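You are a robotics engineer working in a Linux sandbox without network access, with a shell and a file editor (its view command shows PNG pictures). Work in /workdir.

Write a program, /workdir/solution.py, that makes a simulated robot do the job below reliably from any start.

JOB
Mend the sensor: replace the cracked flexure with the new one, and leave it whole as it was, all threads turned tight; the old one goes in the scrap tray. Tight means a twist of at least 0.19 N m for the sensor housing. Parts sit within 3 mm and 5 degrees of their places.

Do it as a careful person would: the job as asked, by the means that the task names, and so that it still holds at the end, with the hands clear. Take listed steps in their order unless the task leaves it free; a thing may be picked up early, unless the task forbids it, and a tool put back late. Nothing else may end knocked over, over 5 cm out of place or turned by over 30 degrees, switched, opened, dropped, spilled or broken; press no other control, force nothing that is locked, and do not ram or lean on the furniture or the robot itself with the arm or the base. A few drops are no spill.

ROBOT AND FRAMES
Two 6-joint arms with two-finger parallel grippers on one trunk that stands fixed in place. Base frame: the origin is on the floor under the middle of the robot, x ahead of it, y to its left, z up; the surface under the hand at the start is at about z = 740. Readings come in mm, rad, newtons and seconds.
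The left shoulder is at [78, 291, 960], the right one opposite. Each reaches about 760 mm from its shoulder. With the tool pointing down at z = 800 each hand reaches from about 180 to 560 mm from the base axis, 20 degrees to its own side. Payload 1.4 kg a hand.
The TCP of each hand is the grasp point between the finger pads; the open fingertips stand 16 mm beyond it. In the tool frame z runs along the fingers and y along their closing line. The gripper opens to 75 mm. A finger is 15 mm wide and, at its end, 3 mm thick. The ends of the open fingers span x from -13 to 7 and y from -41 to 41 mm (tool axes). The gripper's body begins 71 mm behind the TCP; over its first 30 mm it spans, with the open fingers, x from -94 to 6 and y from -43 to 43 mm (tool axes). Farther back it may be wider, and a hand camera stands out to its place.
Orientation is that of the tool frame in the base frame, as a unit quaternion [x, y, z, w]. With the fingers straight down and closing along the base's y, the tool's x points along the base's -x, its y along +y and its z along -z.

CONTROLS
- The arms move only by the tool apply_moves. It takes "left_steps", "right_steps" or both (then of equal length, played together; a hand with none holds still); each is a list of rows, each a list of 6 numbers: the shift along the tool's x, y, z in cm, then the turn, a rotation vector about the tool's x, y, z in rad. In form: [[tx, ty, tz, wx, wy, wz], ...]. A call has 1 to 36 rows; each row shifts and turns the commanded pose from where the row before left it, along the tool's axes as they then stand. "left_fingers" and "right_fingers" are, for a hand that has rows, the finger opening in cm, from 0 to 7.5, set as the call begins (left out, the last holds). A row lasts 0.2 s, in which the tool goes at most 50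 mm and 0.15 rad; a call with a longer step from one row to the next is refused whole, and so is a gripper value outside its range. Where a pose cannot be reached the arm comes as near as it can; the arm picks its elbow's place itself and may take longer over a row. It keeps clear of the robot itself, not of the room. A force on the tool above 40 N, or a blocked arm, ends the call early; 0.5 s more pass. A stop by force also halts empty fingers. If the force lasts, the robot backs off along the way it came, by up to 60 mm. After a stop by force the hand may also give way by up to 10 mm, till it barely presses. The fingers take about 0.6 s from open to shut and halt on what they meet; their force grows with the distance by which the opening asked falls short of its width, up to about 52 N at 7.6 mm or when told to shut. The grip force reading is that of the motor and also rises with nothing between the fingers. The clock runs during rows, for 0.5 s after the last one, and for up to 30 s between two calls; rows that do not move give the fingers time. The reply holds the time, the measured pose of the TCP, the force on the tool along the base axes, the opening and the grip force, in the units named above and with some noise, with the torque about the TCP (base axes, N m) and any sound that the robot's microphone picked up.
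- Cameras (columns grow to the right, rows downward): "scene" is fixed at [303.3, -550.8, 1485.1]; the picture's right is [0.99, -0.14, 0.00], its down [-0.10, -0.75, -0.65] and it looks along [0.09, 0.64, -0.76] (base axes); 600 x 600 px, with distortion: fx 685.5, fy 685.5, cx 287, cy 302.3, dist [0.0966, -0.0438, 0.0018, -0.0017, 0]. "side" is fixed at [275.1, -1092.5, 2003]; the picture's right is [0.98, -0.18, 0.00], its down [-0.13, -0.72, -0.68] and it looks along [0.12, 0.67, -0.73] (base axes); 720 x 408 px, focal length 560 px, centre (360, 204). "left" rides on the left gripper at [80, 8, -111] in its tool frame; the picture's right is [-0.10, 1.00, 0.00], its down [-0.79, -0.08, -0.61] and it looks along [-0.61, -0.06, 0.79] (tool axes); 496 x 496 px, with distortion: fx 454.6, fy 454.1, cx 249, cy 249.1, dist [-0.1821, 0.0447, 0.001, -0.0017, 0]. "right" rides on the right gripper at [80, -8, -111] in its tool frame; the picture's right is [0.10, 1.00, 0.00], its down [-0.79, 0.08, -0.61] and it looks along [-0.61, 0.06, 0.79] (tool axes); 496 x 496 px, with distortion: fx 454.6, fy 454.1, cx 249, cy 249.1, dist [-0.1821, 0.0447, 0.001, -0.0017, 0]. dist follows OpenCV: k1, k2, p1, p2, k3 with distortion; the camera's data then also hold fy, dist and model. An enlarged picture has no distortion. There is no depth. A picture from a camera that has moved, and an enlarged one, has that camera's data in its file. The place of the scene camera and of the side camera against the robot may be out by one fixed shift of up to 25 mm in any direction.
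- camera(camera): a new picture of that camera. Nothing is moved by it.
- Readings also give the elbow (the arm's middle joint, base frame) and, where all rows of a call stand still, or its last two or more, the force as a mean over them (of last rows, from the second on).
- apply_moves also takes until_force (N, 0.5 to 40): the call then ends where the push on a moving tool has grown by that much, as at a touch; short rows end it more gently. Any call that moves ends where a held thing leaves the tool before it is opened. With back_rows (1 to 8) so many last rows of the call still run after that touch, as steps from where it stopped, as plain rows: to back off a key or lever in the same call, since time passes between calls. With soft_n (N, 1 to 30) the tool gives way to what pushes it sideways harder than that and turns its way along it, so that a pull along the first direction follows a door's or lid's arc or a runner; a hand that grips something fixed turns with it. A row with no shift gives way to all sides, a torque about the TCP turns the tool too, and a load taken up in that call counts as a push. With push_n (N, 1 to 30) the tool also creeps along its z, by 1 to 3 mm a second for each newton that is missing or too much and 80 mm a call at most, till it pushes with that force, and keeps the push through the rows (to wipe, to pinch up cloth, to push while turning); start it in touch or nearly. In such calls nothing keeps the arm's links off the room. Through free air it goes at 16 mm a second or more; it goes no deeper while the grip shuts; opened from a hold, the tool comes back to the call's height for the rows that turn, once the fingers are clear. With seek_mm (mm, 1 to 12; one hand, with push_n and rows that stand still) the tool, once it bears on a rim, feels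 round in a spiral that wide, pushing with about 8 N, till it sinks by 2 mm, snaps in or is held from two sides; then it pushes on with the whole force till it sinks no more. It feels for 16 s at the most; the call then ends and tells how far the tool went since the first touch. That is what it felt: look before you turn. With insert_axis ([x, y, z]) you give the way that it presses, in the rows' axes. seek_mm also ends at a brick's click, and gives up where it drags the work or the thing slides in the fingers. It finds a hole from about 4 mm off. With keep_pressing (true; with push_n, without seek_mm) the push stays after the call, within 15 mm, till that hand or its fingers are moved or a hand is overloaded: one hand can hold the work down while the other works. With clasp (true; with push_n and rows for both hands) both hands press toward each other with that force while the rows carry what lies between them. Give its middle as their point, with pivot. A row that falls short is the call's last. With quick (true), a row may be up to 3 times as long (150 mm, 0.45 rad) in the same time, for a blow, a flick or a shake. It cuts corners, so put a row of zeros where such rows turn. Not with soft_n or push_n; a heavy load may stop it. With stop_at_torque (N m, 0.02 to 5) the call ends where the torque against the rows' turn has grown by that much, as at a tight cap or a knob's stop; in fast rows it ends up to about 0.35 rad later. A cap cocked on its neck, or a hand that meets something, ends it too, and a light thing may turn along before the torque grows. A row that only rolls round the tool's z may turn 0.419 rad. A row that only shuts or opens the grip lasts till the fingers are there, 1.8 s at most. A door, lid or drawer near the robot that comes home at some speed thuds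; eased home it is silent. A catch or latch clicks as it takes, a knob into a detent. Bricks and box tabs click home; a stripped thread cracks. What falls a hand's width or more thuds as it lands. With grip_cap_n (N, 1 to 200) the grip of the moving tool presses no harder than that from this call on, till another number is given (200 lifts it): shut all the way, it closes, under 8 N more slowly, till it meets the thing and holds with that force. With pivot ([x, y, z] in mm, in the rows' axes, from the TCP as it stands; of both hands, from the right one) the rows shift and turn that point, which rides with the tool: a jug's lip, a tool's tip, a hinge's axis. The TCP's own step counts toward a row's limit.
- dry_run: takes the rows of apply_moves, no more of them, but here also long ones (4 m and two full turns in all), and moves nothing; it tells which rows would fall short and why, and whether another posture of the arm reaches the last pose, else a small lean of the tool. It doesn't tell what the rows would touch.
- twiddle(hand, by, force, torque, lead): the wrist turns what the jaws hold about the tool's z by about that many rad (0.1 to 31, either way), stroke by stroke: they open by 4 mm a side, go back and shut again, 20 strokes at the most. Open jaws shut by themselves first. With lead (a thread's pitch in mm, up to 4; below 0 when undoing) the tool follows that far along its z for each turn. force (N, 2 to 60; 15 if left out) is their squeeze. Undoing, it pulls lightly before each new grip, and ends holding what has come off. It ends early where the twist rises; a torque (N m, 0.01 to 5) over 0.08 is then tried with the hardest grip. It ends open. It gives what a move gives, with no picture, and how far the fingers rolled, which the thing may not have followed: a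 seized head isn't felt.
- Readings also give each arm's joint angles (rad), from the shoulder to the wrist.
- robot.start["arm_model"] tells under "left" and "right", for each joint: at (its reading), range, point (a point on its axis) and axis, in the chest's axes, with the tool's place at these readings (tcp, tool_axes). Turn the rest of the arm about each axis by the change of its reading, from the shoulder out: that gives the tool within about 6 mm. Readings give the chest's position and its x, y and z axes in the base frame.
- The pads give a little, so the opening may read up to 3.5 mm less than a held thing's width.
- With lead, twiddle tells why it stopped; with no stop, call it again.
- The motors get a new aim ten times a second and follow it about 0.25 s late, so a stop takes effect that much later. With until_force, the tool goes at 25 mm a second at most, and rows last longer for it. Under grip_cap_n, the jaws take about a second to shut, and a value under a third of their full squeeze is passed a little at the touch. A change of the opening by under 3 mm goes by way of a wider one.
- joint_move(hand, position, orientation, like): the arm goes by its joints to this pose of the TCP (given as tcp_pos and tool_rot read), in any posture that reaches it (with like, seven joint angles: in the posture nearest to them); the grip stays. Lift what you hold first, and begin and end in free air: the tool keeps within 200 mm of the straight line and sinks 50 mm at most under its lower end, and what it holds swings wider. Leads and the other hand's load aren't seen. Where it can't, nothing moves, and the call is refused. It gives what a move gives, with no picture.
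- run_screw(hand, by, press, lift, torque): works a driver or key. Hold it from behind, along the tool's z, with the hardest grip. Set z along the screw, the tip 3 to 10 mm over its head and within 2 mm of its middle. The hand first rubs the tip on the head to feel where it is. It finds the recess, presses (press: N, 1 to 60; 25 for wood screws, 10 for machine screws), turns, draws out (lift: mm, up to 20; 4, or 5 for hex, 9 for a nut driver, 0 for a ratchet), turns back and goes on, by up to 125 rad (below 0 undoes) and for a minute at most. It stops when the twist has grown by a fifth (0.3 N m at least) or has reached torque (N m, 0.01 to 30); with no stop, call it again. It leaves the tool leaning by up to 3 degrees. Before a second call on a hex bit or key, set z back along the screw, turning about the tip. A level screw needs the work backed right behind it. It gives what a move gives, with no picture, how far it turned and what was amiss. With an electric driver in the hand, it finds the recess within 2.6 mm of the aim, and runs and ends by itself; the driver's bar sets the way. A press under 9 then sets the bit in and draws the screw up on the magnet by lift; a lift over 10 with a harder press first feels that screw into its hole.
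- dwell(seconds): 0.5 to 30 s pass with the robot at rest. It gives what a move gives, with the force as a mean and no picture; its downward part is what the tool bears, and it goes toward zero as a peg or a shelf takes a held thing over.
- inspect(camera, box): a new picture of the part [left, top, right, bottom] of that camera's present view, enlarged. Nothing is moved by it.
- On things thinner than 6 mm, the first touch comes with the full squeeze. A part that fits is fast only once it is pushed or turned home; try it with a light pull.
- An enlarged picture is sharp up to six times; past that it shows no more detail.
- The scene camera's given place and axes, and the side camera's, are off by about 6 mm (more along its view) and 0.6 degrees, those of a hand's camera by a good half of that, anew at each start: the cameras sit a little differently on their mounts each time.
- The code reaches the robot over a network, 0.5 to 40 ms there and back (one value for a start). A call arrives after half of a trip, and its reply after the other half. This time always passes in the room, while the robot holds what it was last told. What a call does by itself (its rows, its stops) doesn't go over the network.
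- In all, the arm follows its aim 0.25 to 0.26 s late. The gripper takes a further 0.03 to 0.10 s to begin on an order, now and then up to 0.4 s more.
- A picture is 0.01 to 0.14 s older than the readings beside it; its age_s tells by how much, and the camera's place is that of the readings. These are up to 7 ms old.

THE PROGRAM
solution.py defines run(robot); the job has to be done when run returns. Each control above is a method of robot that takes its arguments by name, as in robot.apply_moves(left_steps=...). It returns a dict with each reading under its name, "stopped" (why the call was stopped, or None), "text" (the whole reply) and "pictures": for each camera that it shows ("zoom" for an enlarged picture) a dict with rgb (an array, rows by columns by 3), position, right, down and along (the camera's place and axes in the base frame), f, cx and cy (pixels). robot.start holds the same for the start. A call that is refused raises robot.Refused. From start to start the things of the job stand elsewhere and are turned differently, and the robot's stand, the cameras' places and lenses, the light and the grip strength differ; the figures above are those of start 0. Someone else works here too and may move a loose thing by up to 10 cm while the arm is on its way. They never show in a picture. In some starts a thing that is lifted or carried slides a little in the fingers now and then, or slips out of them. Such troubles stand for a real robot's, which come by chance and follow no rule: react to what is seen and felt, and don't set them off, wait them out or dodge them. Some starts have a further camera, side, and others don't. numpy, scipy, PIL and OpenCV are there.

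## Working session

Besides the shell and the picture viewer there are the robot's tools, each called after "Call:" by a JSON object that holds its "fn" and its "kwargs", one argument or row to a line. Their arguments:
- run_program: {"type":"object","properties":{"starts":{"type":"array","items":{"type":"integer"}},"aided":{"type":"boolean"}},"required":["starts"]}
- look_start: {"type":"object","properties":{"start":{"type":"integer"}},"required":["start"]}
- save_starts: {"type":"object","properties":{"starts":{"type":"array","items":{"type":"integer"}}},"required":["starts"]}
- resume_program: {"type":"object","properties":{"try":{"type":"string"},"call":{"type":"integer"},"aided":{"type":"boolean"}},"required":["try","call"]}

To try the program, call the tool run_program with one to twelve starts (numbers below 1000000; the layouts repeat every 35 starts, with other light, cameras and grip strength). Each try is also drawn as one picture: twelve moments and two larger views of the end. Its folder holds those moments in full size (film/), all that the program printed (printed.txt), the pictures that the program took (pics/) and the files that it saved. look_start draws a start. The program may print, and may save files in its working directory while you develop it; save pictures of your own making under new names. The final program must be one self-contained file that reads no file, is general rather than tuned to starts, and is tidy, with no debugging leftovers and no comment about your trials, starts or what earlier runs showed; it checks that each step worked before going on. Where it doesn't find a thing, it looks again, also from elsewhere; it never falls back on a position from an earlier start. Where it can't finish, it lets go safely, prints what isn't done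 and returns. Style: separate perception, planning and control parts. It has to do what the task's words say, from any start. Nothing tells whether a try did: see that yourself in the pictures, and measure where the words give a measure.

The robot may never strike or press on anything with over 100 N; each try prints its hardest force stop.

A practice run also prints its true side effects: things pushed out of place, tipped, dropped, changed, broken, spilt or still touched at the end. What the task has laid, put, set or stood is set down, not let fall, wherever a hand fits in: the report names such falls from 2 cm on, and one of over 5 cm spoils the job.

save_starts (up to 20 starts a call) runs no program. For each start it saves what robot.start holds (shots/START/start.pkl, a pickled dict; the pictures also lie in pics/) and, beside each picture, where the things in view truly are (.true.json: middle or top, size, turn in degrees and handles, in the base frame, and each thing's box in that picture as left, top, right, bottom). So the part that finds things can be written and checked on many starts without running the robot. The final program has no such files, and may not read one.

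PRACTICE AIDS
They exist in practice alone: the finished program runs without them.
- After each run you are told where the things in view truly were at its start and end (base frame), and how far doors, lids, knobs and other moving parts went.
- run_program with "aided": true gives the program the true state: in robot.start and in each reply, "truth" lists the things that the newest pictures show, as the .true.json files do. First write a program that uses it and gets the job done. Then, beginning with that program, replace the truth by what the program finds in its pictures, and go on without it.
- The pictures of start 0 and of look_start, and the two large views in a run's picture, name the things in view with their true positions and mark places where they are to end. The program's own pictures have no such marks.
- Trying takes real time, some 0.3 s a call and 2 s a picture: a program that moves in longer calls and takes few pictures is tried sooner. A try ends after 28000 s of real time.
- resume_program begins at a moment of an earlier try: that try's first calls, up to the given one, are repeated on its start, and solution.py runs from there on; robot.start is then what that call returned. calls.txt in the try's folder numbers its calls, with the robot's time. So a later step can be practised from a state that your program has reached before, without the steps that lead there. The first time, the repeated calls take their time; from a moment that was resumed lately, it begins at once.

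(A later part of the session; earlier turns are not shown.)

```bash
cd /workdir; cat src/e_planning.py
```

```text
# ======================================================================== planning

PINCH, WRIST = np.array([-1.0, 0, 11]), np.array([-44.0, 0, -240])
FINGERTIP = [(-4, 0, 18), (5.8, 0, 18)]
FAR, NEAR = 70.0, 28.0  # how far back from a grasp the hand stops to look
YAWS, PITCHES = np.arange(36) * np.pi / 18, np.array([-0.5, -0.35, -0.2, 0.0, 0.2, 0.35, 0.55, 0.7])
SLANTS = np.array([-0.75, -0.68, -0.6, -0.5, -0.4, -0.15, 0.15, 0.5, 0.6, 0.7, 0.8, 0.9])  # pitches for fallen parts
ON_SIDE, OVERTURNED = 1.0, 2.2  # leans from which on a part counts as such
HOPELESS = 100.0
SHOULDERS = np.array([(60.0, -300, TABLE), (60.0, 300, TABLE)])  # as seen from above
TRUNK = [Box((-300, -450, 0), (164, 450, 868)), *(Cylinder(60, 0, 1060, shoulder[:2]) for shoulder in SHOULDERS)]
# The hands keep to the bench round the sensor: off the wall at its left and the leaflets that lean behind it.
BOUNDS = [Box((-500, 440, 0), (900, 900, 900)),
          *(Box((170 + z / 2, -900, 0), (900, 900, z + 30)) for z in range(0, 270, 60))]


def hand_shape(gap):
    """The hand as points in the tool's frame, each with the radius of the matter round it."""
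    z = np.array([17.5, 10, 3, -10, -22, -35, -48, -62])
    back, thick = np.interp(-z, [-16.3, 10, 62], [-4, -27, -72]), np.interp(-z, [-16.3, 10, 62], [3.3, 7.5, 33])
    finger = np.vstack([np.c_[0 * z + 6, 0 * z, z], np.c_[0 * z + 6, thick, z], np.c_[back, 0 * z, z],
                        np.c_[back / 2, thick / 2, z]])
    shape = [(*point, 0) for side in (-1, 1) for point in on_finger(finger, gap, side)]
    shape += [(x, y, -82, 15) for x in (-80, -55, -30, -5) for y in (-55, -28, 0, 28, 55)]
    shape += [(80, -10, -126, 23), (80, 10, -126, 23), (103, 0, -137, 8)]
    shape += [(30, 0, -125, 30), (-44, 0, -150, 45), (-44, 0, -220, 45)]
    return np.array(shape)


def load_shape(hand):
    if hand.load is None:
        return np.zeros((0, 4))
    points = apply(hand.held, np.vstack([hand.load.hull(), np.zeros(3)]))
    return np.c_[points, np.zeros(len(points))]


def spread_over(poses, shape):
    return shape[:, :3] @ poses[:, :3, :3].transpose(0, 2, 1) + poses[:, None, :3, 3]


def headroom(poses, shape, things, margins):
    """How far a shape at each pose could sink before it comes, by each margin, too near a thing or meets the table."""
    points = spread_over(poses, shape)
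    low = points[..., 2] - shape[:, 3]
    room = np.tile(low.min(1) - TABLE, (len(margins), 1))
    for T, solids in things:
        local = apply(inv(T), points)
        for solid in solids:
            beside, over = solid.beside(local) - shape[:, 3], low - T[2, 3] - solid.top
            room = np.minimum(room, [np.where(beside < margin, over, np.inf).min(1) for margin in margins])
    return room


def grasp_of(part, yaw, pitch):
    """The tool's pose in the frame of a part that it holds."""
    T = tool_pose((0, 0, 0), yaw, pitch)
    return pose([*-apply(T, PINCH)[:2], part.tip - apply(T, FINGERTIP)[:, 2].min()]) @ T


def grasps_of(part, T):
    """Grasps of a part at the pose T, a row for each way of gripping and a column for each of YAWS, and their prices.

    A part on its side or overturned is best taken aslant, so that the wrist can give it a quarter turn.
    """
    if lean_of(T) < ON_SIDE:
        rows, price = [grasp_of(part, 0, pitch) for pitch in PITCHES], 3 * np.abs(PITCHES - 0.25)[:, None] + 0 * YAWS
    elif lean_of(T) > OVERTURNED:
        rows = [part.overturned(np.eye(4)) @ grasp_of(part, 0, pitch) for pitch in SLANTS]
        price = 5 * np.abs(np.abs(SLANTS) - 0.7)[:, None] + 0 * YAWS
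    else:
        frame = inv(T) @ upright(apply(T, part.middle) - part.tip * UP, np.arctan2(T[1, 2], T[0, 2]))
        ways = np.array(list(itertools.product((6.0, 4.0, 2.0), (0, np.pi), SLANTS)))
        rows = [frame @ raised(grasp_of(part, yaw, pitch), -depth) for depth, yaw, pitch in ways]
        rows = [raised(grasp, max(0, 2.5 - apply(grasp, FINGERTIP)[:, 2].min())) for grasp in rows]
        price = (5 * np.abs(np.abs(ways[:, 2]) - 0.7) + 1.5 * (6 - ways[:, 0]))[:, None] + HOPELESS * (YAWS > 0)
    return np.array([[upright((0, 0, 0), yaw) @ grasp for yaw in YAWS] for grasp in rows]), price


class Site:
    """A place for a pile: its pose T there, and how deep it slides in. price makes a site less welcome."""

    def __init__(self, kind, T, depth=0.0, price=0.0):
        self.kind, self.T, self.depth, self.price = kind, T, depth, price

    @property
    def mouth(self):
        return self.T[2, 3] + self.depth

    def turns(self, pile):
        """The columns of YAWS by which a pile may be turned here. A stack goes back on the pins as it was."""
        if self.kind == "base" and pile.foot.pinned:
            return [0] if len(pile.parts) > 1 else [0, len(YAWS) // 2]
        return list(range(len(YAWS)))


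class Bench:
    """What is known of the table and the things on it."""

    STEP, HALF = 5.0, 420.0

    def __init__(self, base):
        self.base, self.tower, self.piles = base, list(AS_FOUND), [Pile([NEW], None)]
        self.tray = self.spares = None
        self.unscrewed, self.tight = 0.0, True  # the housing: its turn from the tight seat, and whether that was felt
        ticks = np.arange(-self.HALF, self.HALF + 1, self.STEP)
        self.cells = np.stack(np.meshgrid(ticks, ticks, [0], indexing="ij"), -1)[:, :, 0] + base[:3, 3]
        self.bare = np.zeros(self.cells.shape[:2], bool)

    def pile_of(self, part):
        return next((pile for pile in self.piles if part in pile.parts), None)

    def seat(self, part):
        """Where a part goes on the base; the housing only gets to the start of its thread."""
        height = part.seat + THREAD_LENGTH * (part is HOUSING)
        mouth = HOUSING.seat + HOUSING.height if part is STYLUS else PIN_TOP
        return Site("base", raised(self.base, height), mouth - height)

    def site(self, kind):
        if kind == "tray":
            return Site(kind, raised(self.tray, TRAY_FLOOR), TRAY_WALL - TRAY_FLOOR)
        return Site(kind, self.spares @ pose([*SOCKET.xy, SOCKET.low]), SOCKET.high - SOCKET.low)

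    def tray_sites(self):
        """The tray's middle and, for an arm that hardly reaches it, nearer places where a ring comes down aslant."""
        middle = self.site("tray")
        sites = [middle]
        for way, tilt in itertools.product(unit(self.tray[:3, 3] - SHOULDERS), (0.2, 0.35)):
            place = middle.T[:3, 3] - 45 * tilt * way + OLD.body.radius * np.sin(tilt) * UP
            T = upright(place, np.arctan2(way[1], way[0])) @ pose(R=rot([0, -tilt, 0]))
            sites.append(Site("tray", T, middle.depth, price=2 + 5 * tilt))
        return sites

    def fixtures(self):
        """Poses and solids of the base, the tray and the spares board, as far as they are found."""
        found = [(self.base, [*PLATE, COLLAR, BOSS, *PINS, *stacked(self.tower, 0)[0]]),
                 (self.tray, TRAY), (self.spares, [SPARES, SOCKET])]
        return [(at_height(T, TABLE), solids) for T, solids in found if T is not None]

    def floor(self, point):
        """The height of the table, or of the fixture on it, under a point."""
        tops = [solids[0].top for T, solids in self.fixtures() if solids[0].beside(apply(inv(T), point)) < 0]
        return TABLE + max(tops, default=0)

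    def grounded(self, pile, T):
        """The pose T of a pile, raised onto what it rests on if it was measured lower."""
        hull = apply(T, pile.hull())
        lowest = hull[hull[:, 2].argmin()]
        return raised(T, max(0, min(self.floor(lowest), self.floor(T[:3, 3])) - lowest[2] - 1))

    def occupied(self, pile, T):
        """Whether another ring is known to be where this one would be at T."""
        known = [(raised(self.base, part.seat), part) for part in self.tower]
        known += [(other.T @ pose((part.seat - other.foot.seat) * UP), part)
                  for other in self.piles if other.T is not None for part in other.parts]
        return pile.foot.pinned and any(norm(apply(F, part.middle) - apply(T, pile.foot.middle)) < 6
                                        for F, part in known if part.pinned and part not in pile.parts)

    def astray(self):
        """The piles that lie on the base, and the rings that don't lie flat on the table, the highest first."""
        def propped(pile):
            underside = pile.T[2, 3] + pile.foot.body.radius * np.sin(lean_of(pile.T))
            high = pile.fallen and underside > self.floor(pile.T[:3, 3]) + 7
            return pile.foot.pinned and (high or lean_of(pile.T) > ON_SIDE)

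        piles = sorted((pile for pile in self.piles if pile.T is not None), key=lambda pile: -pile.T[2, 3])
        return [pile for pile in piles if apart(pile.T, self.base) < 60 or propped(pile)]

    def things(self, but=None):
        """Poses and solids of all that is known, or feared, to stand on the table."""
        things = self.fixtures()
        for pile in (pile for pile in self.piles if pile is not but):
            for T in [site.T for site in pile.hints] if pile.T is None else [self.grounded(pile, pile.T)]:
                hull, middle = apply(T, pile.hull()), apply(T, pile.height / 2 * UP) * [1, 1, 0]
                radius = np.linalg.norm((hull - middle)[:, :2], axis=1).max()
                things.append((pose(middle), [Cylinder(radius, 0, hull[:, 2].max())]))
        return things

    def away_from(self, point):
        return np.linalg.norm((self.cells - point)[..., :2], axis=2)

    def on_table(self, point):
        """Whether bare table or known things surround a point, as they don't a picture on the leaflet."""
        around = np.abs(self.away_from(point) - 50) < 10
        return around.any() and (self.bare | (self.beside_things() < 14))[around].mean() > 0.3

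    def beside_things(self):
        return np.min([solid.beside(apply(inv(T), self.cells)) for T, solids in self.things() for solid in solids], 0)

    def room_in(self, cells):
        return cv2.distanceTransform(cells.astype(np.uint8), cv2.DIST_L2, 5) * self.STEP

    def strangeness(self, points):
        """How much of each row of points hangs low over cells that show neither bare table nor a known thing."""
        room = self.room_in(self.bare | (self.beside_things() < 14))
        ij = np.clip(np.round((points - self.cells[0, 0])[..., :2] / self.STEP), 0, len(room) - 1).astype(int)
        return ((room[ij[..., 0], ij[..., 1]] < 8) * np.exp((TABLE - points[..., 2]) / 25)).sum(1)

    def free_spots(self, count=5):
        """Roomy spots on the table near the base."""
        room = np.minimum(self.room_in(self.bare), self.beside_things() - 8)
        price = self.away_from(self.base[:3, 3]) / 100 + np.maximum(62 - room, 0) / 8 + HOPELESS * (room < 34)
        price += np.maximum(265 - self.cells[..., 0], 0) / 25  # near the robot
        price += np.maximum(apply(inv(self.base), self.cells)[..., 0], 0) / 100  # near the leaflet
        price += np.maximum(np.min([self.away_from(shoulder) for shoulder in SHOULDERS], 0) - 480, 0) / 40
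        if self.tray is not None:  # a hand that reaches far comes in low, and needs a free lane
            way = min(self.tray[:3, 3] - SHOULDERS, key=norm)
            price += 4 * (norm(way) > 540) * (self.away_from(self.tray[:3, 3] - 140 * unit(way)) < 85)
        return [Site("table", pose(self.cells[i, j]), price=-value)
                for _, i, j, value in peaks(-price[None], count, 9) if -value < HOPELESS]


class Planner:
    """Chooses hands, grasps, viewpoints and ways."""

    def __init__(self, hands, bench=None):
        self.hands, self.bench, self.failed = hands, bench, []

    def home(self, hand):
        return hand.trunk @ tool_pose([330, hand.chain.shoulder[1], 1130], 0.0, 0.8)

    def things(self, hand, but=None):
        return [(hand.trunk, TRUNK), *(self.bench.things(but) if self.bench else [])]

    def bounds(self):
        return [(self.bench.base, BOUNDS)] if self.bench else []

    def strain(self, hand, poses, shape, but=None, clear=1.2):
        """What speaks against each pose: joints near their limits, the other arm's side, things, past failures."""
        readings, margin = hand.as_read(poses)
        strain = np.where(margin < 0.06, HOPELESS, 12 * np.maximum(0.35 - margin, 0) ** 1.5)
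        strain += np.maximum(-np.sign(hand.chain.shoulder[1]) * poses[:, 1, 3] - 110, 0) / 50
        kept = strain < HOPELESS
        if kept.any():
            tight = headroom(poses[kept], shape, self.things(hand, but), (3, 8, 15)) < clear
            against = headroom(readings[kept], shape[shape[:, 3] > 0], [(np.eye(4), TRUNK)], (4,))[0] < 10
            outside = headroom(poses[kept], shape, self.bounds(), (-30, -15, 0, 15, 30)) < clear
            strain[kept] += [HOPELESS, 2, 0.7] @ tight + HOPELESS * against + [4, 3, 2, 1, 0.5] @ outside
        failures = sum(closeness(poses, T, 90, 0.3) for side, T in self.failed if side == hand.side)
        return strain + 5 * failures + HOPELESS * (failures > 1.4)

    def cost(self, hand, pile, T, grasps, depth):
        """The cost of each grasp for working on a pile at the pose T, coming, looking and going included."""
        shape, tools = hand_shape(pile.opening), T @ grasps
        cost = self.strain(hand, tools, shape, pile)
        for stations in (backed(tools, FAR), raised(tools, depth + 25)):
            kept = cost < HOPELESS
            if kept.any():
                cost[kept] = np.maximum(cost[kept], self.strain(hand, stations[kept], shape, pile))
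        target, eyes = apply(T, pile.foot.body.high * UP), (backed(tools, 40) @ hand.mount)[:, :3, 3]
        for F, solids in self.bench.things(pile):
            aside = [solid for solid in solids if solid.beside(apply(inv(F), target)) > 22]
            cost += 5 * ~in_sight(apply(inv(F), eyes), apply(inv(F), target), [s for s in aside if s.top + F[2, 3] > target[2] + 15], 12)
        return cost + 0.5 * self.bench.strangeness(spread_over(tools, shape))

    def taking(self, hand, pile):
        """The table of grasps for a pile where it lies, and that of their costs."""
        T = self.bench.grounded(pile, pile.T)
        grasps, cost = grasps_of(pile.foot, T)
        cost[cost < HOPELESS] += self.cost(hand, pile, T, grasps[cost < HOPELESS], pile.depth)
        rows = np.argsort(cost.min(1))[:max(1, min(12, (cost.min(1) < HOPELESS).sum()))]
        return grasps[rows], cost[rows]

    def hems_in(self, other, pile):
        """Whether the pile would be much harder to take if the other one were on the bench too."""
        without = min(self.taking(hand, pile)[1].min() for hand in self.hands)
        self.bench.piles.append(other)
        beside = min(self.taking(hand, pile)[1].min() for hand in self.hands)
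        self.bench.piles.remove(other)
        note('hems in', without, beside)  #D
        return beside > without + 2.5

    def choose_grasp(self, pile, sites, busy):
        """The hand and the grasp that serve best both to take the pile and to bring it to one of the sites."""
        best = (HOPELESS, None, None)
        for hand in self.hands:
            grasps, take = self.taking(hand, pile)
            grasps = grasps.reshape(-1, 4, 4)
            for site in sites if take.min() < best[0] else ():
                bring = self.cost(hand, pile, self.bench.grounded(pile, site.T), grasps, site.depth)
                bring = np.min([np.roll(bring.reshape(take.shape), -turn, 1) for turn in site.turns(pile)], 0)
                total = (take + bring).ravel() + site.price + 2.0 * (hand is not busy)
                best = min(best, (total.min(), hand, grasps[total.argmin()]), key=lambda choice: choice[0])
        note('grasp', pile.name, best[0], best[1] and best[1].side, best[1] and np.degrees(np.arcsin(-best[2][2, 0])))  #D
        return best[1:]

    def prone_sites(self, part, spots):
        """Ways to lay a part on its side, priced by how well it could then be taken anew and stood up."""
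        pile = Pile([part], None, fallen=True)
        sites = [Site("table", spun(spot.T, yaw) @ part.prone, price=40.0) for spot in spots for yaw in YAWS[::3]]
        grasps, price = grasps_of(part, sites[0].T)
        for hand in self.hands:
            bring = np.min([self.cost(hand, pile, spot.T, grasps.reshape(-1, 4, 4), 0) for spot in spots], 0)
            bring = bring.reshape(price.shape).min(1) + price[:, 0]
            useful = bring < HOPELESS
            for site in sites if useful.any() else ():
                site.price = min(site.price, *self.cost(hand, pile, site.T, grasps[useful, 0], 0) + bring[useful])
        return sorted(sites, key=lambda site: site.price)[:30]

    def choose_site(self, hand, sites, yaw=None):
        """The site for what the hand holds, and by how much the pile is to be turned in it."""
        pile, best = hand.load, (HOPELESS, None, None)
        for site in sites:
            turns = YAWS[site.turns(pile)]
            grasps = np.array([spun(pose(3 * UP), turn) for turn in turns]) @ inv(hand.held)
            cost = self.cost(hand, pile, self.bench.grounded(pile, site.T), grasps, site.depth) + site.price
            cost += 0.3 * np.abs(wrap(yaw_of(site.T @ grasps) - (yaw_of(hand.pose) if yaw is None else yaw)))
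            best = min(best, (cost.min(), site, turns[cost.argmin()]), key=lambda choice: choice[0])
        note('site', pile.name, best[0], best[1] and (best[1].kind, best[1].T[:3, 3], best[2]))  #D
        return best[1:]

    def choose_arc(self, hands, busy):
        """The hand, the pitch and the widest range of yaws for turning the housing."""
        seat, pile, best = self.bench.seat(HOUSING), Pile([HOUSING], None), (0.0, None, 0.0, 0.0, 0.0)
        for hand, pitch in itertools.product(hands, (0.0, 0.2, 0.35)):
            yaws = hand.chain.bearing(seat.T[:3, 3]) + np.arange(-24, 25) * 0.1
            grasps = np.array([grasp_of(HOUSING, yaw, pitch) for yaw in yaws])
            cost = self.cost(hand, pile, pose(seat.T[:3, 3]), grasps, seat.depth)
            for good, run in itertools.groupby(range(len(yaws)), lambda k: cost[k] < min(cost.min() + 1.3, HOPELESS)):
                run = list(run)
                worth = (min(len(run), 36) - 3 * cost[run].mean() - 8 * abs(pitch - 0.2) - 6 * (hand is not busy))
                if good and len(run) > 12 and worth + HOPELESS > best[0]:
                    spare = max(0, len(run) - 36) * 0.05
                    best = (worth + HOPELESS, hand, pitch, yaws[run[0]] + spare, yaws[run[-1]] - spare)
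        if best[1] is None:
            raise Trouble("no hand has room to turn the housing")
        note('arc', best[0], best[1].side, *best[2:])  #D
        return best[1:]

    def viewpoint(self, hand, target, distance, swing=0.0, pitch=0.15):
        """A tool pose that has the target ahead of the fingers, turned by about swing from the arm's bearing."""
        ahead = apply(hand.mount, distance * unit(np.array([0.28, -0.34, 1] if hand.load else [0, -0.22, 1])))
        options = np.array(list(itertools.product(np.arange(-6, 7) * 0.3, (-0.5, -0.3, -0.1, 0.05, 0.2, 0.35, 0.5))))
        bearing = hand.chain.bearing(target)
        poses = np.array([tool_pose(target, bearing + yaw, lean) for yaw, lean in options]) @ pose(-ahead)
        shape = np.vstack([hand_shape(75), load_shape(hand)])
        cost = self.strain(hand, poses, shape, clear=20 if hand.load else 35)
        cost += HOPELESS * (headroom(poses, shape, self.bounds(), (10,))[0] < 15)
        cost += np.abs(options[:, 0] - swing) + 3 * np.abs(options[:, 1] - pitch)
        cost += [20 * ~in_sight(target[None], eye, TRUNK, 10)[0] for eye in (poses @ hand.mount)[:, :3, 3]]
        return poses[cost.argmin()], cost.min()

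    def routes(self, hand, goal):
        """Ways to the goal, the most direct first. A load stays as low as the things under it allow."""
        start, loaded = hand.pose, hand.load is not None
        pace, beside, over = (16, 18, 14) if loaded else (30, 28, 25)
        shape = np.vstack([hand_shape(hand.gap), load_shape(hand)])
        middle = (start[:3, 3] + goal[:3, 3]) / 2
        middle[0], middle[2] = np.clip(middle[0], 300, 400), max(middle[2], 860)
        via, routes = tool_pose(middle, hand.chain.bearing(middle), 0.25), []
        direct = [np.array(sweep(hand, start, goal, pivot, pace)) for pivot in (np.zeros(3), WRIST)]
        for poses in direct * loaded:
            poses[1:-1, 2, 3] = min(start[2, 3], goal[2, 3])
        round_about = [np.array(sweep(hand, start, via, pivot, pace) + sweep(hand, via, goal, pivot, pace))
                       for pivot in (np.zeros(3), WRIST)]
        for rank, poses in enumerate([*direct, hand.chain.between(start, goal, pace), *round_about]):
            robot, *others = self.things(hand) + self.bounds()
            room = np.minimum(headroom(poses, shape, [robot], (2,))[0] + 8, headroom(poses, shape, others, (beside,))[0])
            z = poses[:, 2, 3] + np.maximum(over - room, 0)
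            steps = np.abs(np.arange(len(z)) - np.arange(len(z))[:, None])
            poses[:, 2, 3] = (z - 1.5 * pace * np.maximum(steps - 1, 0)).max(1)
            plain = np.array([*line(start, poses[0], pace), *poses, *line(poses[-1], goal, pace)])
            way = np.array([*hand.eased(plain[:-1]), goal])
            lean = np.linalg.norm(rotvec(way[:, :3, :3] @ plain[:, :3, :3].transpose(0, 2, 1)), axis=1).max()
            margin = hand.as_read(way[1:])[1].min() if z.max() < 1200 and lean < 0.6 else -np.inf
            routes.append((min(margin, 0.05) - 0.01 * lean - 1e-3 * (rank > 1) - 1e-5 * len(way), way))
        return [way for margin, way in sorted(routes, key=lambda route: -route[0]) if margin > -0.1]


def sweep(hand, A, B, pivot, pace):
    """Poses from A to B: the tool's point pivot goes straight, and the wrist turns the way round that it can."""
    bearings = [hand.chain.bearing(T[:3, 3]) for T in (A, B)]
    yaws = [bearing + wrap(yaw_of(T) - bearing) for T, bearing in zip((A, B), bearings)]
    A, B = (pose(apply(T, pivot), rot(-yaw * UP) @ T[:3, :3]) for T, yaw in zip((A, B), yaws))
    way, turn = offset(A, B), yaws[1] - yaws[0]
    count = int(max(1, norm(way[:3]) / pace, np.hypot(turn, norm(way[3:])) / 0.12)) + 1
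    return [displaced(displaced(A, way * s), np.r_[0, 0, 0, 0, 0, yaws[0] + turn * s]) @ pose(-pivot)
            for s in np.linspace(0, 1, count + 1)]
```

```bash
cd /workdir; cat src/f_scout.py src/z_debug.py
```

```text
# ================================================================= moving and looking

class Worker:
    """Moves one hand at a time about the bench and keeps the bench up to date with what it sees."""

    def __init__(self, robot):
        self.robot, self.hands = robot, [Hand(robot, side) for side in ("left", "right")]
        self.planner, self.bench = Planner(self.hands), None
        self.busy, self.clues, self.last_seen = None, {}, []

    def travel(self, hand, goal, gap=None, then=()):
        """Bring the hand to goal, provided that it could go on through the poses then."""
        hand.start_afresh()
        for way in self.planner.routes(hand, goal)[:3]:
            if hand.can_follow([*way, *then]):
                hand.follow(way, gap=gap)
                return
        self.planner.failed.append((hand.side, goal))
        raise NoWay(f"the {hand.side} hand has no way to where it should go")

    def rest(self, hand):
        if norm(offset(hand.pose, self.planner.home(hand))[:3]) > 60:
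            self.travel(hand, self.planner.home(hand))

    def use(self, hand):
        """Make room for this hand, and let it learn its errors if it is new to the work."""
        for other in self.hands:
            if other is not hand:
                self.rest(other)
        self.busy = hand
        for swing, pitch in ((0.0, 0.3), (0.9, 0.1), (-0.9, 0.1), (0.4, 0.0), (-0.4, 0.4)):
            if self.bench and hand.sightings < 4:
                self.look_from(hand, self.bench.base[:3, 3] + 25 * UP, 270, swing, pitch)

    # ---- one picture

    def sight(self, hand, unsure=(), picture=None):
        """A picture, with the hand's pose and its hold on its load brought up to date from it."""
        view = hand.look(picture)
        keep(view, 'sight', tool=hand.pose, held=hand.held, load=hand.load and [p.name for p in hand.load.parts], base=self.bench.base, tower=[p.name for p in self.bench.tower], gap=hand.gap)  #D
        if hand.load and not hand.blind:
            self.measure_hold(hand, view)
        if hand.load:
            view = view.without([apply(hand.pose @ hand.held, solid.hull(1.5)) for solid in hand.load.solids])
        self.register(hand, view.without(self.hulls()), unsure)
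        view.place = hand.pose @ hand.mount
        if hand.sightings:
            self.bench.bare |= bare_table(view, self.bench.base, Bench.HALF, Bench.STEP)
        return view

    def hulls(self, but=None):
        """The loose piles as convex bodies; for the sake of the pile but, what else may hide it instead of it."""
        bench = self.bench
        things = [(pile.T, pile.solids) for pile in bench.piles if pile.T is not None and pile is not but]
        if but and (but.T is None or apart(but.T, bench.base) > 60):
            things.append((bench.base, stacked(bench.tower, 0)[0]))
        if but and but.T is not None and not but.depth and bench.spares is not None:
            things.append((bench.spares, [SOCKET]))
        return [apply(T, solid.hull(2)) for T, solids in things for solid in solids]

    def register(self, hand, view, unsure):
        """Correct the hand's pose by the base, if that is in view."""
        base, tool, model = self.bench.base, hand.pose, base_model(self.bench.tower, unsure)
        if view.shows(view.project(apply(base, model(apply(inv(base), view.place[:3, 3]))[0]))).sum() < 60:
            show(view, 'nobase')  #D
            return
        doubt = 4 * turned(hand.pose_doubt(), base[:3, :3].T)
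        fit = best_fit(view, model, base, doubt, apply(inv(base), tool[:3, 3]), enough=0.72)
        if hand.sightings < 3 and not fit.holds(0.7, 130):
            fit = find_base(view, self.bench.tower, yaw_of(base) + np.array([-0.12, 0, 0.12]), unsure)
            if not (fit and fit.holds(0.65, 120)):
                show(view, 'basemiss', fit)  #D
                return
            fit = Fit(view, model, fit.T, doubt, NARROW, apply(inv(fit.T), tool[:3, 3]))
        note('  base', fit.share, fit.count); show(view, 'base', fit)  #D
        if fit.holds(0.58, 50):
            hand.learn(base @ inv(fit.T) @ tool, 9 * turned(fit.cov, base[:3, :3]))

    def measure_hold(self, hand, view):
        pile, guess = hand.load, hand.pose @ hand.held
        axes = rot(yaw_of(hand.pose) * UP)
        fit = fit_pile(view, pile, guess, turned(spread(0.4, 0.3, 1.5, 0.008, 0.02, 0.03), axes), tries=1)
        for slide in range(0, int(pile.foot.height - pile.foot.tip), 8):
            if fit.share < 0.7:
                other = fit_pile(view, pile, raised(guess, -slide), turned(spread(4, 1.5, 6, 0.04, 0.15, 0.15), axes))
                fit = other if other.merit > 1.4 * fit.merit else fit
        note('  hold', pile.name, fit.share, fit.count, offset(hand.held, inv(hand.pose) @ fit.T) * DEG)  #D
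        if not fit.holds(0.5 if len(pile.parts) == 1 else 0.58, 40):
            show(view, 'holdmiss', fit); keep(view, 'holdmiss', guess=guess, parts=[p.name for p in pile.parts])  #D
            raise Trouble(f"the {pile.name} is not seen in the fingers")
        hand.held = inv(hand.pose) @ fit.T
        show(view, 'held', fit)  #D

    def observe(self, view, pile, reach=0.0, least=0.6):
        """Bring the pile's pose up to date; it may have been moved by up to reach. Tells whether it was seen."""
        view, guess, screens = view.without(self.hulls(pile)), pile.T, screens_of(pile, pile.depth)

        def sound(fit):
            clear = pile.foot is STYLUS and fit.holds(0.5, 60) and colours_match(view, pile, fit.T)
            return (clear or fit.holds(least, 40)) and not self.bench.occupied(pile, fit.T)

        fit = fit_pile(view, pile, guess, spread(3, 3, 2.5, 0.02, 0.02, 0.08), screens, 3)
        if pile.foot in (OLD, NEW) and not pile.depth:
            crosswise = fit_pile(view, pile, spun(fit.T, np.pi / 2), spread(1, 1, 1, 0.02, 0.02, 0.03), tries=0)
            fit = best_of([fit, crosswise])
        if fit.share < 0.72:
            fit = best_of([fit, fit_pile(view, pile, guess, spread(5, 5, 5, 0.12, 0.12, 0.15), screens, 12)])
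        if reach and not sound(fit):
            fit = find_pile(view, pile, guess[:3, 3], reach, yaw_of(guess)) or fit
        note('  observe', pile.name, fit.share, fit.count, offset(guess, fit.T) * DEG, truth_of(self.robot, pile, fit.T))  #D
        show(view, 'observe', fit)  #D
        if not sound(fit):
            keep(view, 'obsmiss', guess=guess, parts=[p.name for p in pile.parts])  #D
            return False
        pile.T = fit.T
        return True

    def observe_site(self, view, kind):
        """Bring the pose of the tray or the spares board up to date. Tells whether it was seen."""
        bench = self.bench
        fit = (fit_tray if kind == "tray" else fit_spares)(view.without(self.hulls()), getattr(bench, kind))
        note('  site', kind, fit.share, fit.count, offset(getattr(bench, kind), fit.T) * DEG); show(view, kind, fit)  #D
        if fit.holds(0.6, 35):
            setattr(bench, kind, levelled(fit.T, [*SOCKET.xy, SOCKET.high] if kind == "spares" else [0, 0, 0]))
        return fit.holds(0.6, 35)

    # ---- searching

    def find_sensor(self):
        """Pin the work frame to the sensor's base."""
        def base_in(hand, picture=None):
            view = hand.look(picture)
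            fit = find_base(view, AS_FOUND, np.arange(24) * np.pi / 24)
            note('find base', hand.side, fit and (fit.share, fit.count, fit.T[:3, 3])); show(view, 'find', fit)  #D
            return [np.r_[fit.T[:2, 3], wrap(yaw_of(fit.T), np.pi)]] if fit and fit.holds(0.65, 120) else []

        pictures = [(hand, self.robot.start["pictures"][hand.side]) for hand in self.hands]
        found = [place for hand, picture in pictures for place in base_in(hand, picture)]
        for y, x, hand in itertools.product((40, 180, -100), (400, 500, 300), self.hands):
            if found:
                break
            self.use(hand)
            if self.reach_viewpoint(hand, np.array([x, y, TABLE]), 370):
                found, pictures = base_in(hand), []
        if not found:
            raise Trouble("the sensor was not found")
        x, y, _ = np.mean(found, 0)
        yaw = found[0][2] + np.mean([wrap(place[2] - found[0][2], np.pi) for place in found])
        self.bench = self.planner.bench = Bench(upright([x, y, TABLE], yaw))
        for hand, picture in pictures:
            self.gather(hand, self.sight(hand, picture=picture))

    def reach_viewpoint(self, hand, target, distance, swing=0.0, pitch=0.15):
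        goal, cost = self.planner.viewpoint(hand, target, distance, swing, pitch)
        note('viewpoint', hand.side, target, cost, goal[:3, 3])  #D
        try:
            if cost < HOPELESS:
                self.travel(hand, goal, None if hand.load else 75)
        except NoWay:
            return False
        return cost < HOPELESS

    def look_from(self, hand, target, distance, swing=0.0, pitch=0.15):
        """Look at a place and note clues to all that is missing."""
        if self.reach_viewpoint(hand, target, distance, swing, pitch):
            view = self.sight(hand)
            self.gather(hand, view)
            return view

    def look_at(self, target, distance, swing=0.0, pitch=0.15):
        """The same with the hand that is best placed for it; a hand that holds something stays in use."""
        hands = [hand for hand in self.hands if hand.load] or self.hands
        hand = min(hands, key=lambda h: self.planner.viewpoint(h, target, distance, swing, pitch)[1] + 3 * (h is not self.busy))
        self.use(hand)
        return self.look_from(hand, target, distance, swing, pitch)

    def missing(self):
        return [*(pile for pile in self.bench.piles if pile.T is None),
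                *(kind for kind in ("tray", "spares") if getattr(self.bench, kind) is None)]

    def must_search(self):
        """Lost parts wait while a hand is full, or while something lies astray that may cover them."""
        wait = self.bench.astray() or any(hand.load for hand in self.hands)
        return any(not (wait and isinstance(thing, Pile)) for thing in self.missing())

    def gather(self, hand, view):
        """Note where missing things seem to be."""
        if not hand.sightings:
            return
        bench, middle = self.bench, view.aim_at(TABLE)
        for thing in self.missing():
            if thing == "tray":
                T, score = match_patch(view, "red", (55, 55), TABLE + 12, middle, 260)
            elif thing == "spares":
                T, score = match_patch(view, "green", SPARES.high[:2], TABLE + SPARES.top, middle, 260)
            else:
                fits = [*self.at_hints(view, thing), find_pile(view.without(self.hulls(thing)), thing, middle, 260)]
                fit = best_of(fit for fit in fits if fit and bench.on_table(fit.T[:3, 3])
                              and not bench.occupied(thing, fit.T))
                T, score = (fit.T, fit.share - 0.15) if fit and fit.count > 30 else (None, 0)
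                show(view, 'clue', fit)  #D
            note('  clue', getattr(thing, 'name', thing), score, None if T is None else T[:3, 3])  #D
            if score > 0.25:
                self.clues.setdefault(thing, []).append((score, T))

    def at_hints(self, view, pile):
        """Fits of a lost pile in, or on the mouth of, the site that it came from or was meant for."""
        view = view.without(self.hulls())
        for site in pile.hints:
            for rise in {0, site.depth * pile.foot.pinned}:
                doubt = spread(4, 4, 8, 0.1, 0.1, 0.1)
                fit = fit_pile(view, pile, raised(site.T, rise), doubt, screens_of(pile, site.depth))
                if fit.T[2, 3] > site.T[2, 3] - 7 and colours_match(view, pile, fit.T):
                    yield fit

    def confirm(self, thing, T, swing):
        """Take a closer look at a clue."""
        bench, is_pile = self.bench, isinstance(thing, Pile)
        view = self.look_at(T[:3, 3], 210 if is_pile else 270, swing)
        if view is None:
            return
        if is_pile:
            in_socket = thing.foot is STYLUS and lean_of(T) < 0.3
            depths = [site.mouth - T[2, 3] for site in thing.hints if apart(site.T, T) < 25]
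            thing.T, thing.depth = T, max([(SOCKET.high - SOCKET.low) * in_socket, *depths])
            seen = self.observe(view, thing, 40, 0.7 if lean_of(T) > 0.2 else 0.62)
            seen = seen and colours_match(view.without(self.hulls(thing)), thing, thing.T)
            if not (seen and bench.on_table(thing.T[:3, 3])):
                thing.T = None
        elif thing == "tray":
            bench.tray = match_patch(view, "red", (55, 55), TABLE + 12, T[:3, 3], 70)[0]
            if not self.observe_site(view, "tray"):
                bench.tray = None
        else:
            board, score = match_patch(view, "green", SPARES.high[:2], TABLE + SPARES.top, T[:3, 3], 70)
            fit = best_of([fit_spares(view.without(self.hulls()), spun(board, turn), True) for turn in (0, np.pi)])
            note('  board', score, board[:3, 3], 'socket', fit.share, fit.count, fit.T[:3, 3]); show(view, 'socket', fit)  #D
            if score > 0.3 and fit.holds(0.6, 70):
                bench.spares = levelled(fit.T, [*SOCKET.xy, SOCKET.high])

    def follow_clues(self, swing, least):
        for thing in self.missing():
            for _ in range(3):
                clues = sorted(self.clues.pop(thing, []), key=lambda clue: -clue[0])
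                if thing not in self.missing() or not clues or clues[0][0] < least:
                    self.clues[thing] = clues if thing in self.missing() else []
                    break
                self.confirm(thing, clues[0][1], swing)
                self.clues[thing] = [clue for clue in self.clues.get(thing, []) + clues if apart(clue[1], clues[0][1]) > 30]

    def search(self):
        """Look round, first where things were last seen, until there is something to go on with."""
        around = [(-130, 0), (-90, -190), (-90, 190), (70, -170), (70, 170), (110, 0), (-190, -230), (-190, 230)]
        places = [*self.last_seen[::-1][:2], *(apply(self.bench.base, [x, y, 0]) for x, y in around)]
        for swing, distance in ((0.0, 340), (0.8, 280), (-0.8, 280)):
            for place in places:
                self.follow_clues(swing, 0.42)
                if not self.must_search():
                    return
                self.look_at(np.r_[max(place[0], 230), place[1], TABLE], distance, swing)
            self.follow_clues(swing, 0.0)
        if self.must_search():
            raise Missing("not found: " + ", ".join(getattr(thing, "name", thing) for thing in self.missing()))


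import pickle, os, time
np.set_printoptions(precision=2, suppress=True, linewidth=200)
CALLS = [0]; CLOCK = [0]; DEG = np.array([1, 1, 1, 57.3, 57.3, 57.3]); RESUME = None; T0 = time.time(); SHOWN = [0]
def note(*a):
    with open('log.txt', 'a') as f: f.write(f'[{CALLS[0]} {CLOCK[0]:.0f}s {time.time() - T0:.0f}] ' + ' '.join(f'{x:.2f}' if isinstance(x, (float, np.floating)) else str(x) for x in a).replace('np.float64', '').replace('array', '') + '\n')
def trace(h, aims, options):
    r = h.reply
    extra = [l for l in r.get('text', '').split('\n') if not l.startswith(('time_s', 'left_', 'right_', 'chest', 'left joints', 'right joints', 'truth', 'stops so far', 'stopped in'))]
    with open('trace.txt', 'a') as f:
        f.write(f"[{CALLS[0]} {CLOCK[0]:.0f}s] {h.side[0]} n={len(aims)} {' '.join(f'{k[-7:]}={v:.2g}' for k, v in options.items())} p={h.pose[:3,3].round(1)} lag={(offset(h.aim,h.reading)*DEG).round(1)} yaw={np.degrees(yaw_of(h.pose)):.0f} F={r[h.side+'_force']} T={r[h.side+'_torque']} gap={h.gap} {(r.get('stopped') or '')[:110]} {' | '.join(extra)}\n")
    if any(extra) : note('  TEXT', ' | '.join(extra)[:300])
class Counted:
    def __init__(s, robot):
        s._r = robot; s.start = robot.start; s.Refused = robot.Refused; s.truth = {}; s.eat(robot.start)
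    def eat(s, r):
        for t in r.get('truth') or []:
            if 'centre' in t: s.truth[t['name']] = t
    def __getattr__(s, n):
        def f(**k):
            CALLS[0] += 1; r = getattr(s._r, n)(**k); CLOCK[0] = r.get('time_s', CLOCK[0]); s.eat(r)
            return r
        return f
def truth_of(robot, pile, T, fresh=False):
    if not robot.truth: return ''
    if fresh: robot.camera(camera='scene')
    t = robot.truth.get({'housing': 'sensor housing'}.get(pile.foot.name, pile.foot.name)); S = robot.truth.get('_base')
    if t is None: return ''
    return f"TRUTH {t['centre']} yaw {t['yaw']} tilt {t['tilt']}" + ('' if T is None else f" mine {apply(T, pile.foot.height / 2 * UP).round(1)} yaw {np.degrees(yaw_of(T)):.0f} lean {np.degrees(lean_of(T)):.1f}")
def snapshot(robot, tag):
    r = robot.camera(camera='scene'); show(View(r['pictures']['scene']), tag)
    note('SNAP', [(n, t['centre'], t['tilt']) for n, t in robot.truth.items() if any(k in n for k in ('flex', 'brass', 'gauge', 'pressure', 'housing', 'stylus'))])
def show(view, tag, *fits):
    os.makedirs('dbg', exist_ok=True); SHOWN[0] += 1
    im = cv2.resize((255 * (view.rgb[:, :, ::-1] / 255.) ** 0.7).astype(np.uint8), None, fx=1.5, fy=1.5, interpolation=cv2.INTER_CUBIC)
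    for f in fits:
        if f is None or not hasattr(f, 'points'): continue
        for (u, v), g in zip(view.project(apply(f.T, f.points)), f.good):
            cv2.circle(im, (int(((u + .5) * 1.5 - .5) * 16), int(((v + .5) * 1.5 - .5) * 16)), 13, (0, 255, 0) if g else (0, 0, 255), -1, cv2.LINE_AA, 4)
    cv2.imwrite(f'dbg/{CALLS[0]:04d}_{SHOWN[0]:03d}_{tag}.jpg', im, [1, 85])
def keep(view, tag, **more):
    os.makedirs('views', exist_ok=True); d = dict(view.__dict__); d.pop('image')
    for k in ('rgb', 'blocked'): d[k] = cv2.imencode('.png', d[k])[1]
    pickle.dump((d, more), open(f'views/{CALLS[0]:04d}_{tag}.pkl', 'wb'))
def kept(path):
    d, more = pickle.load(open(path, 'rb')); v = View.__new__(View); v.__dict__.update(d)
    v.rgb, v.blocked = cv2.imdecode(d['rgb'], -1), cv2.imdecode(d['blocked'], -1)
    v.image = balanced(cv2.GaussianBlur(np.sqrt(v.rgb.astype(np.float32) / 255), (0, 0), 0.7)); v.ground = np.median(v.image[:v.size[1] // 2:4, ::4], (0, 1)); return v, more
PARTS = dict(OLD=OLD, NEW=NEW, SPACER=SPACER, GAUGE=GAUGE, CLAMP=CLAMP, HOUSING=HOUSING, STYLUS=STYLUS)
class _P(pickle.Pickler):
    def persistent_id(s, o):
        if isinstance(o, Counted): return 'robot'
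        if isinstance(o, Part): return [k for k, p in PARTS.items() if p is o][0]
        if isinstance(o, type) and globals().get(o.__name__) is o and o.__module__ == Counted.__module__: return o.__name__
def checkpoint(state, tag):
    os.makedirs('states', exist_ok=True)
    for h in state.hands: h.reply = None
    with open(f'states/{tag}.pkl', 'wb') as f: _P(f).dump((CALLS[0], state))
def restore(robot, path):
    class U(pickle.Unpickler):
        def persistent_load(s, k): return robot if k == 'robot' else globals()[k]
    CALLS[0], state = U(open(path, 'rb')).load(); return state
def resumed(robot):
    job = restore(robot, RESUME)
    for h in job.hands:
        if h.side + '_tcp_pos' in robot.start: h.read(robot.start)
    return job

INJECT = {}; SEEN = {}
def inject(job, hand, goal):
    name = hand.load.foot.name; SEEN[name] = SEEN.get(name, 0) + 1
    plan = INJECT[int(abs(job.robot.start['left_tcp_pos'][0]) * 10) % len(INJECT)] if INJECT else {}
    if (name, SEEN[name]) not in plan: return
    rng = np.random.default_rng(int(abs(goal[0, 3]) * 1000)); hand.start_afresh()
    aims = hand.aims(job.planner.routes(hand, goal)[0]); k = int(len(aims) * rng.uniform(*plan[name, SEEN[name]]))
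    pile, gap = hand.load, hand.gap
    hand.play(aims[:max(k, 1)]); hand.load = None
    note('INJECT', name, hand.pose[:3, 3])
    try: hand.play(aims[k:k + 3], gap + 5); hand.play([hand.aim] * 5); hand.close(25)
    finally: hand.load = pile
    raise Trouble('injected drop')
```

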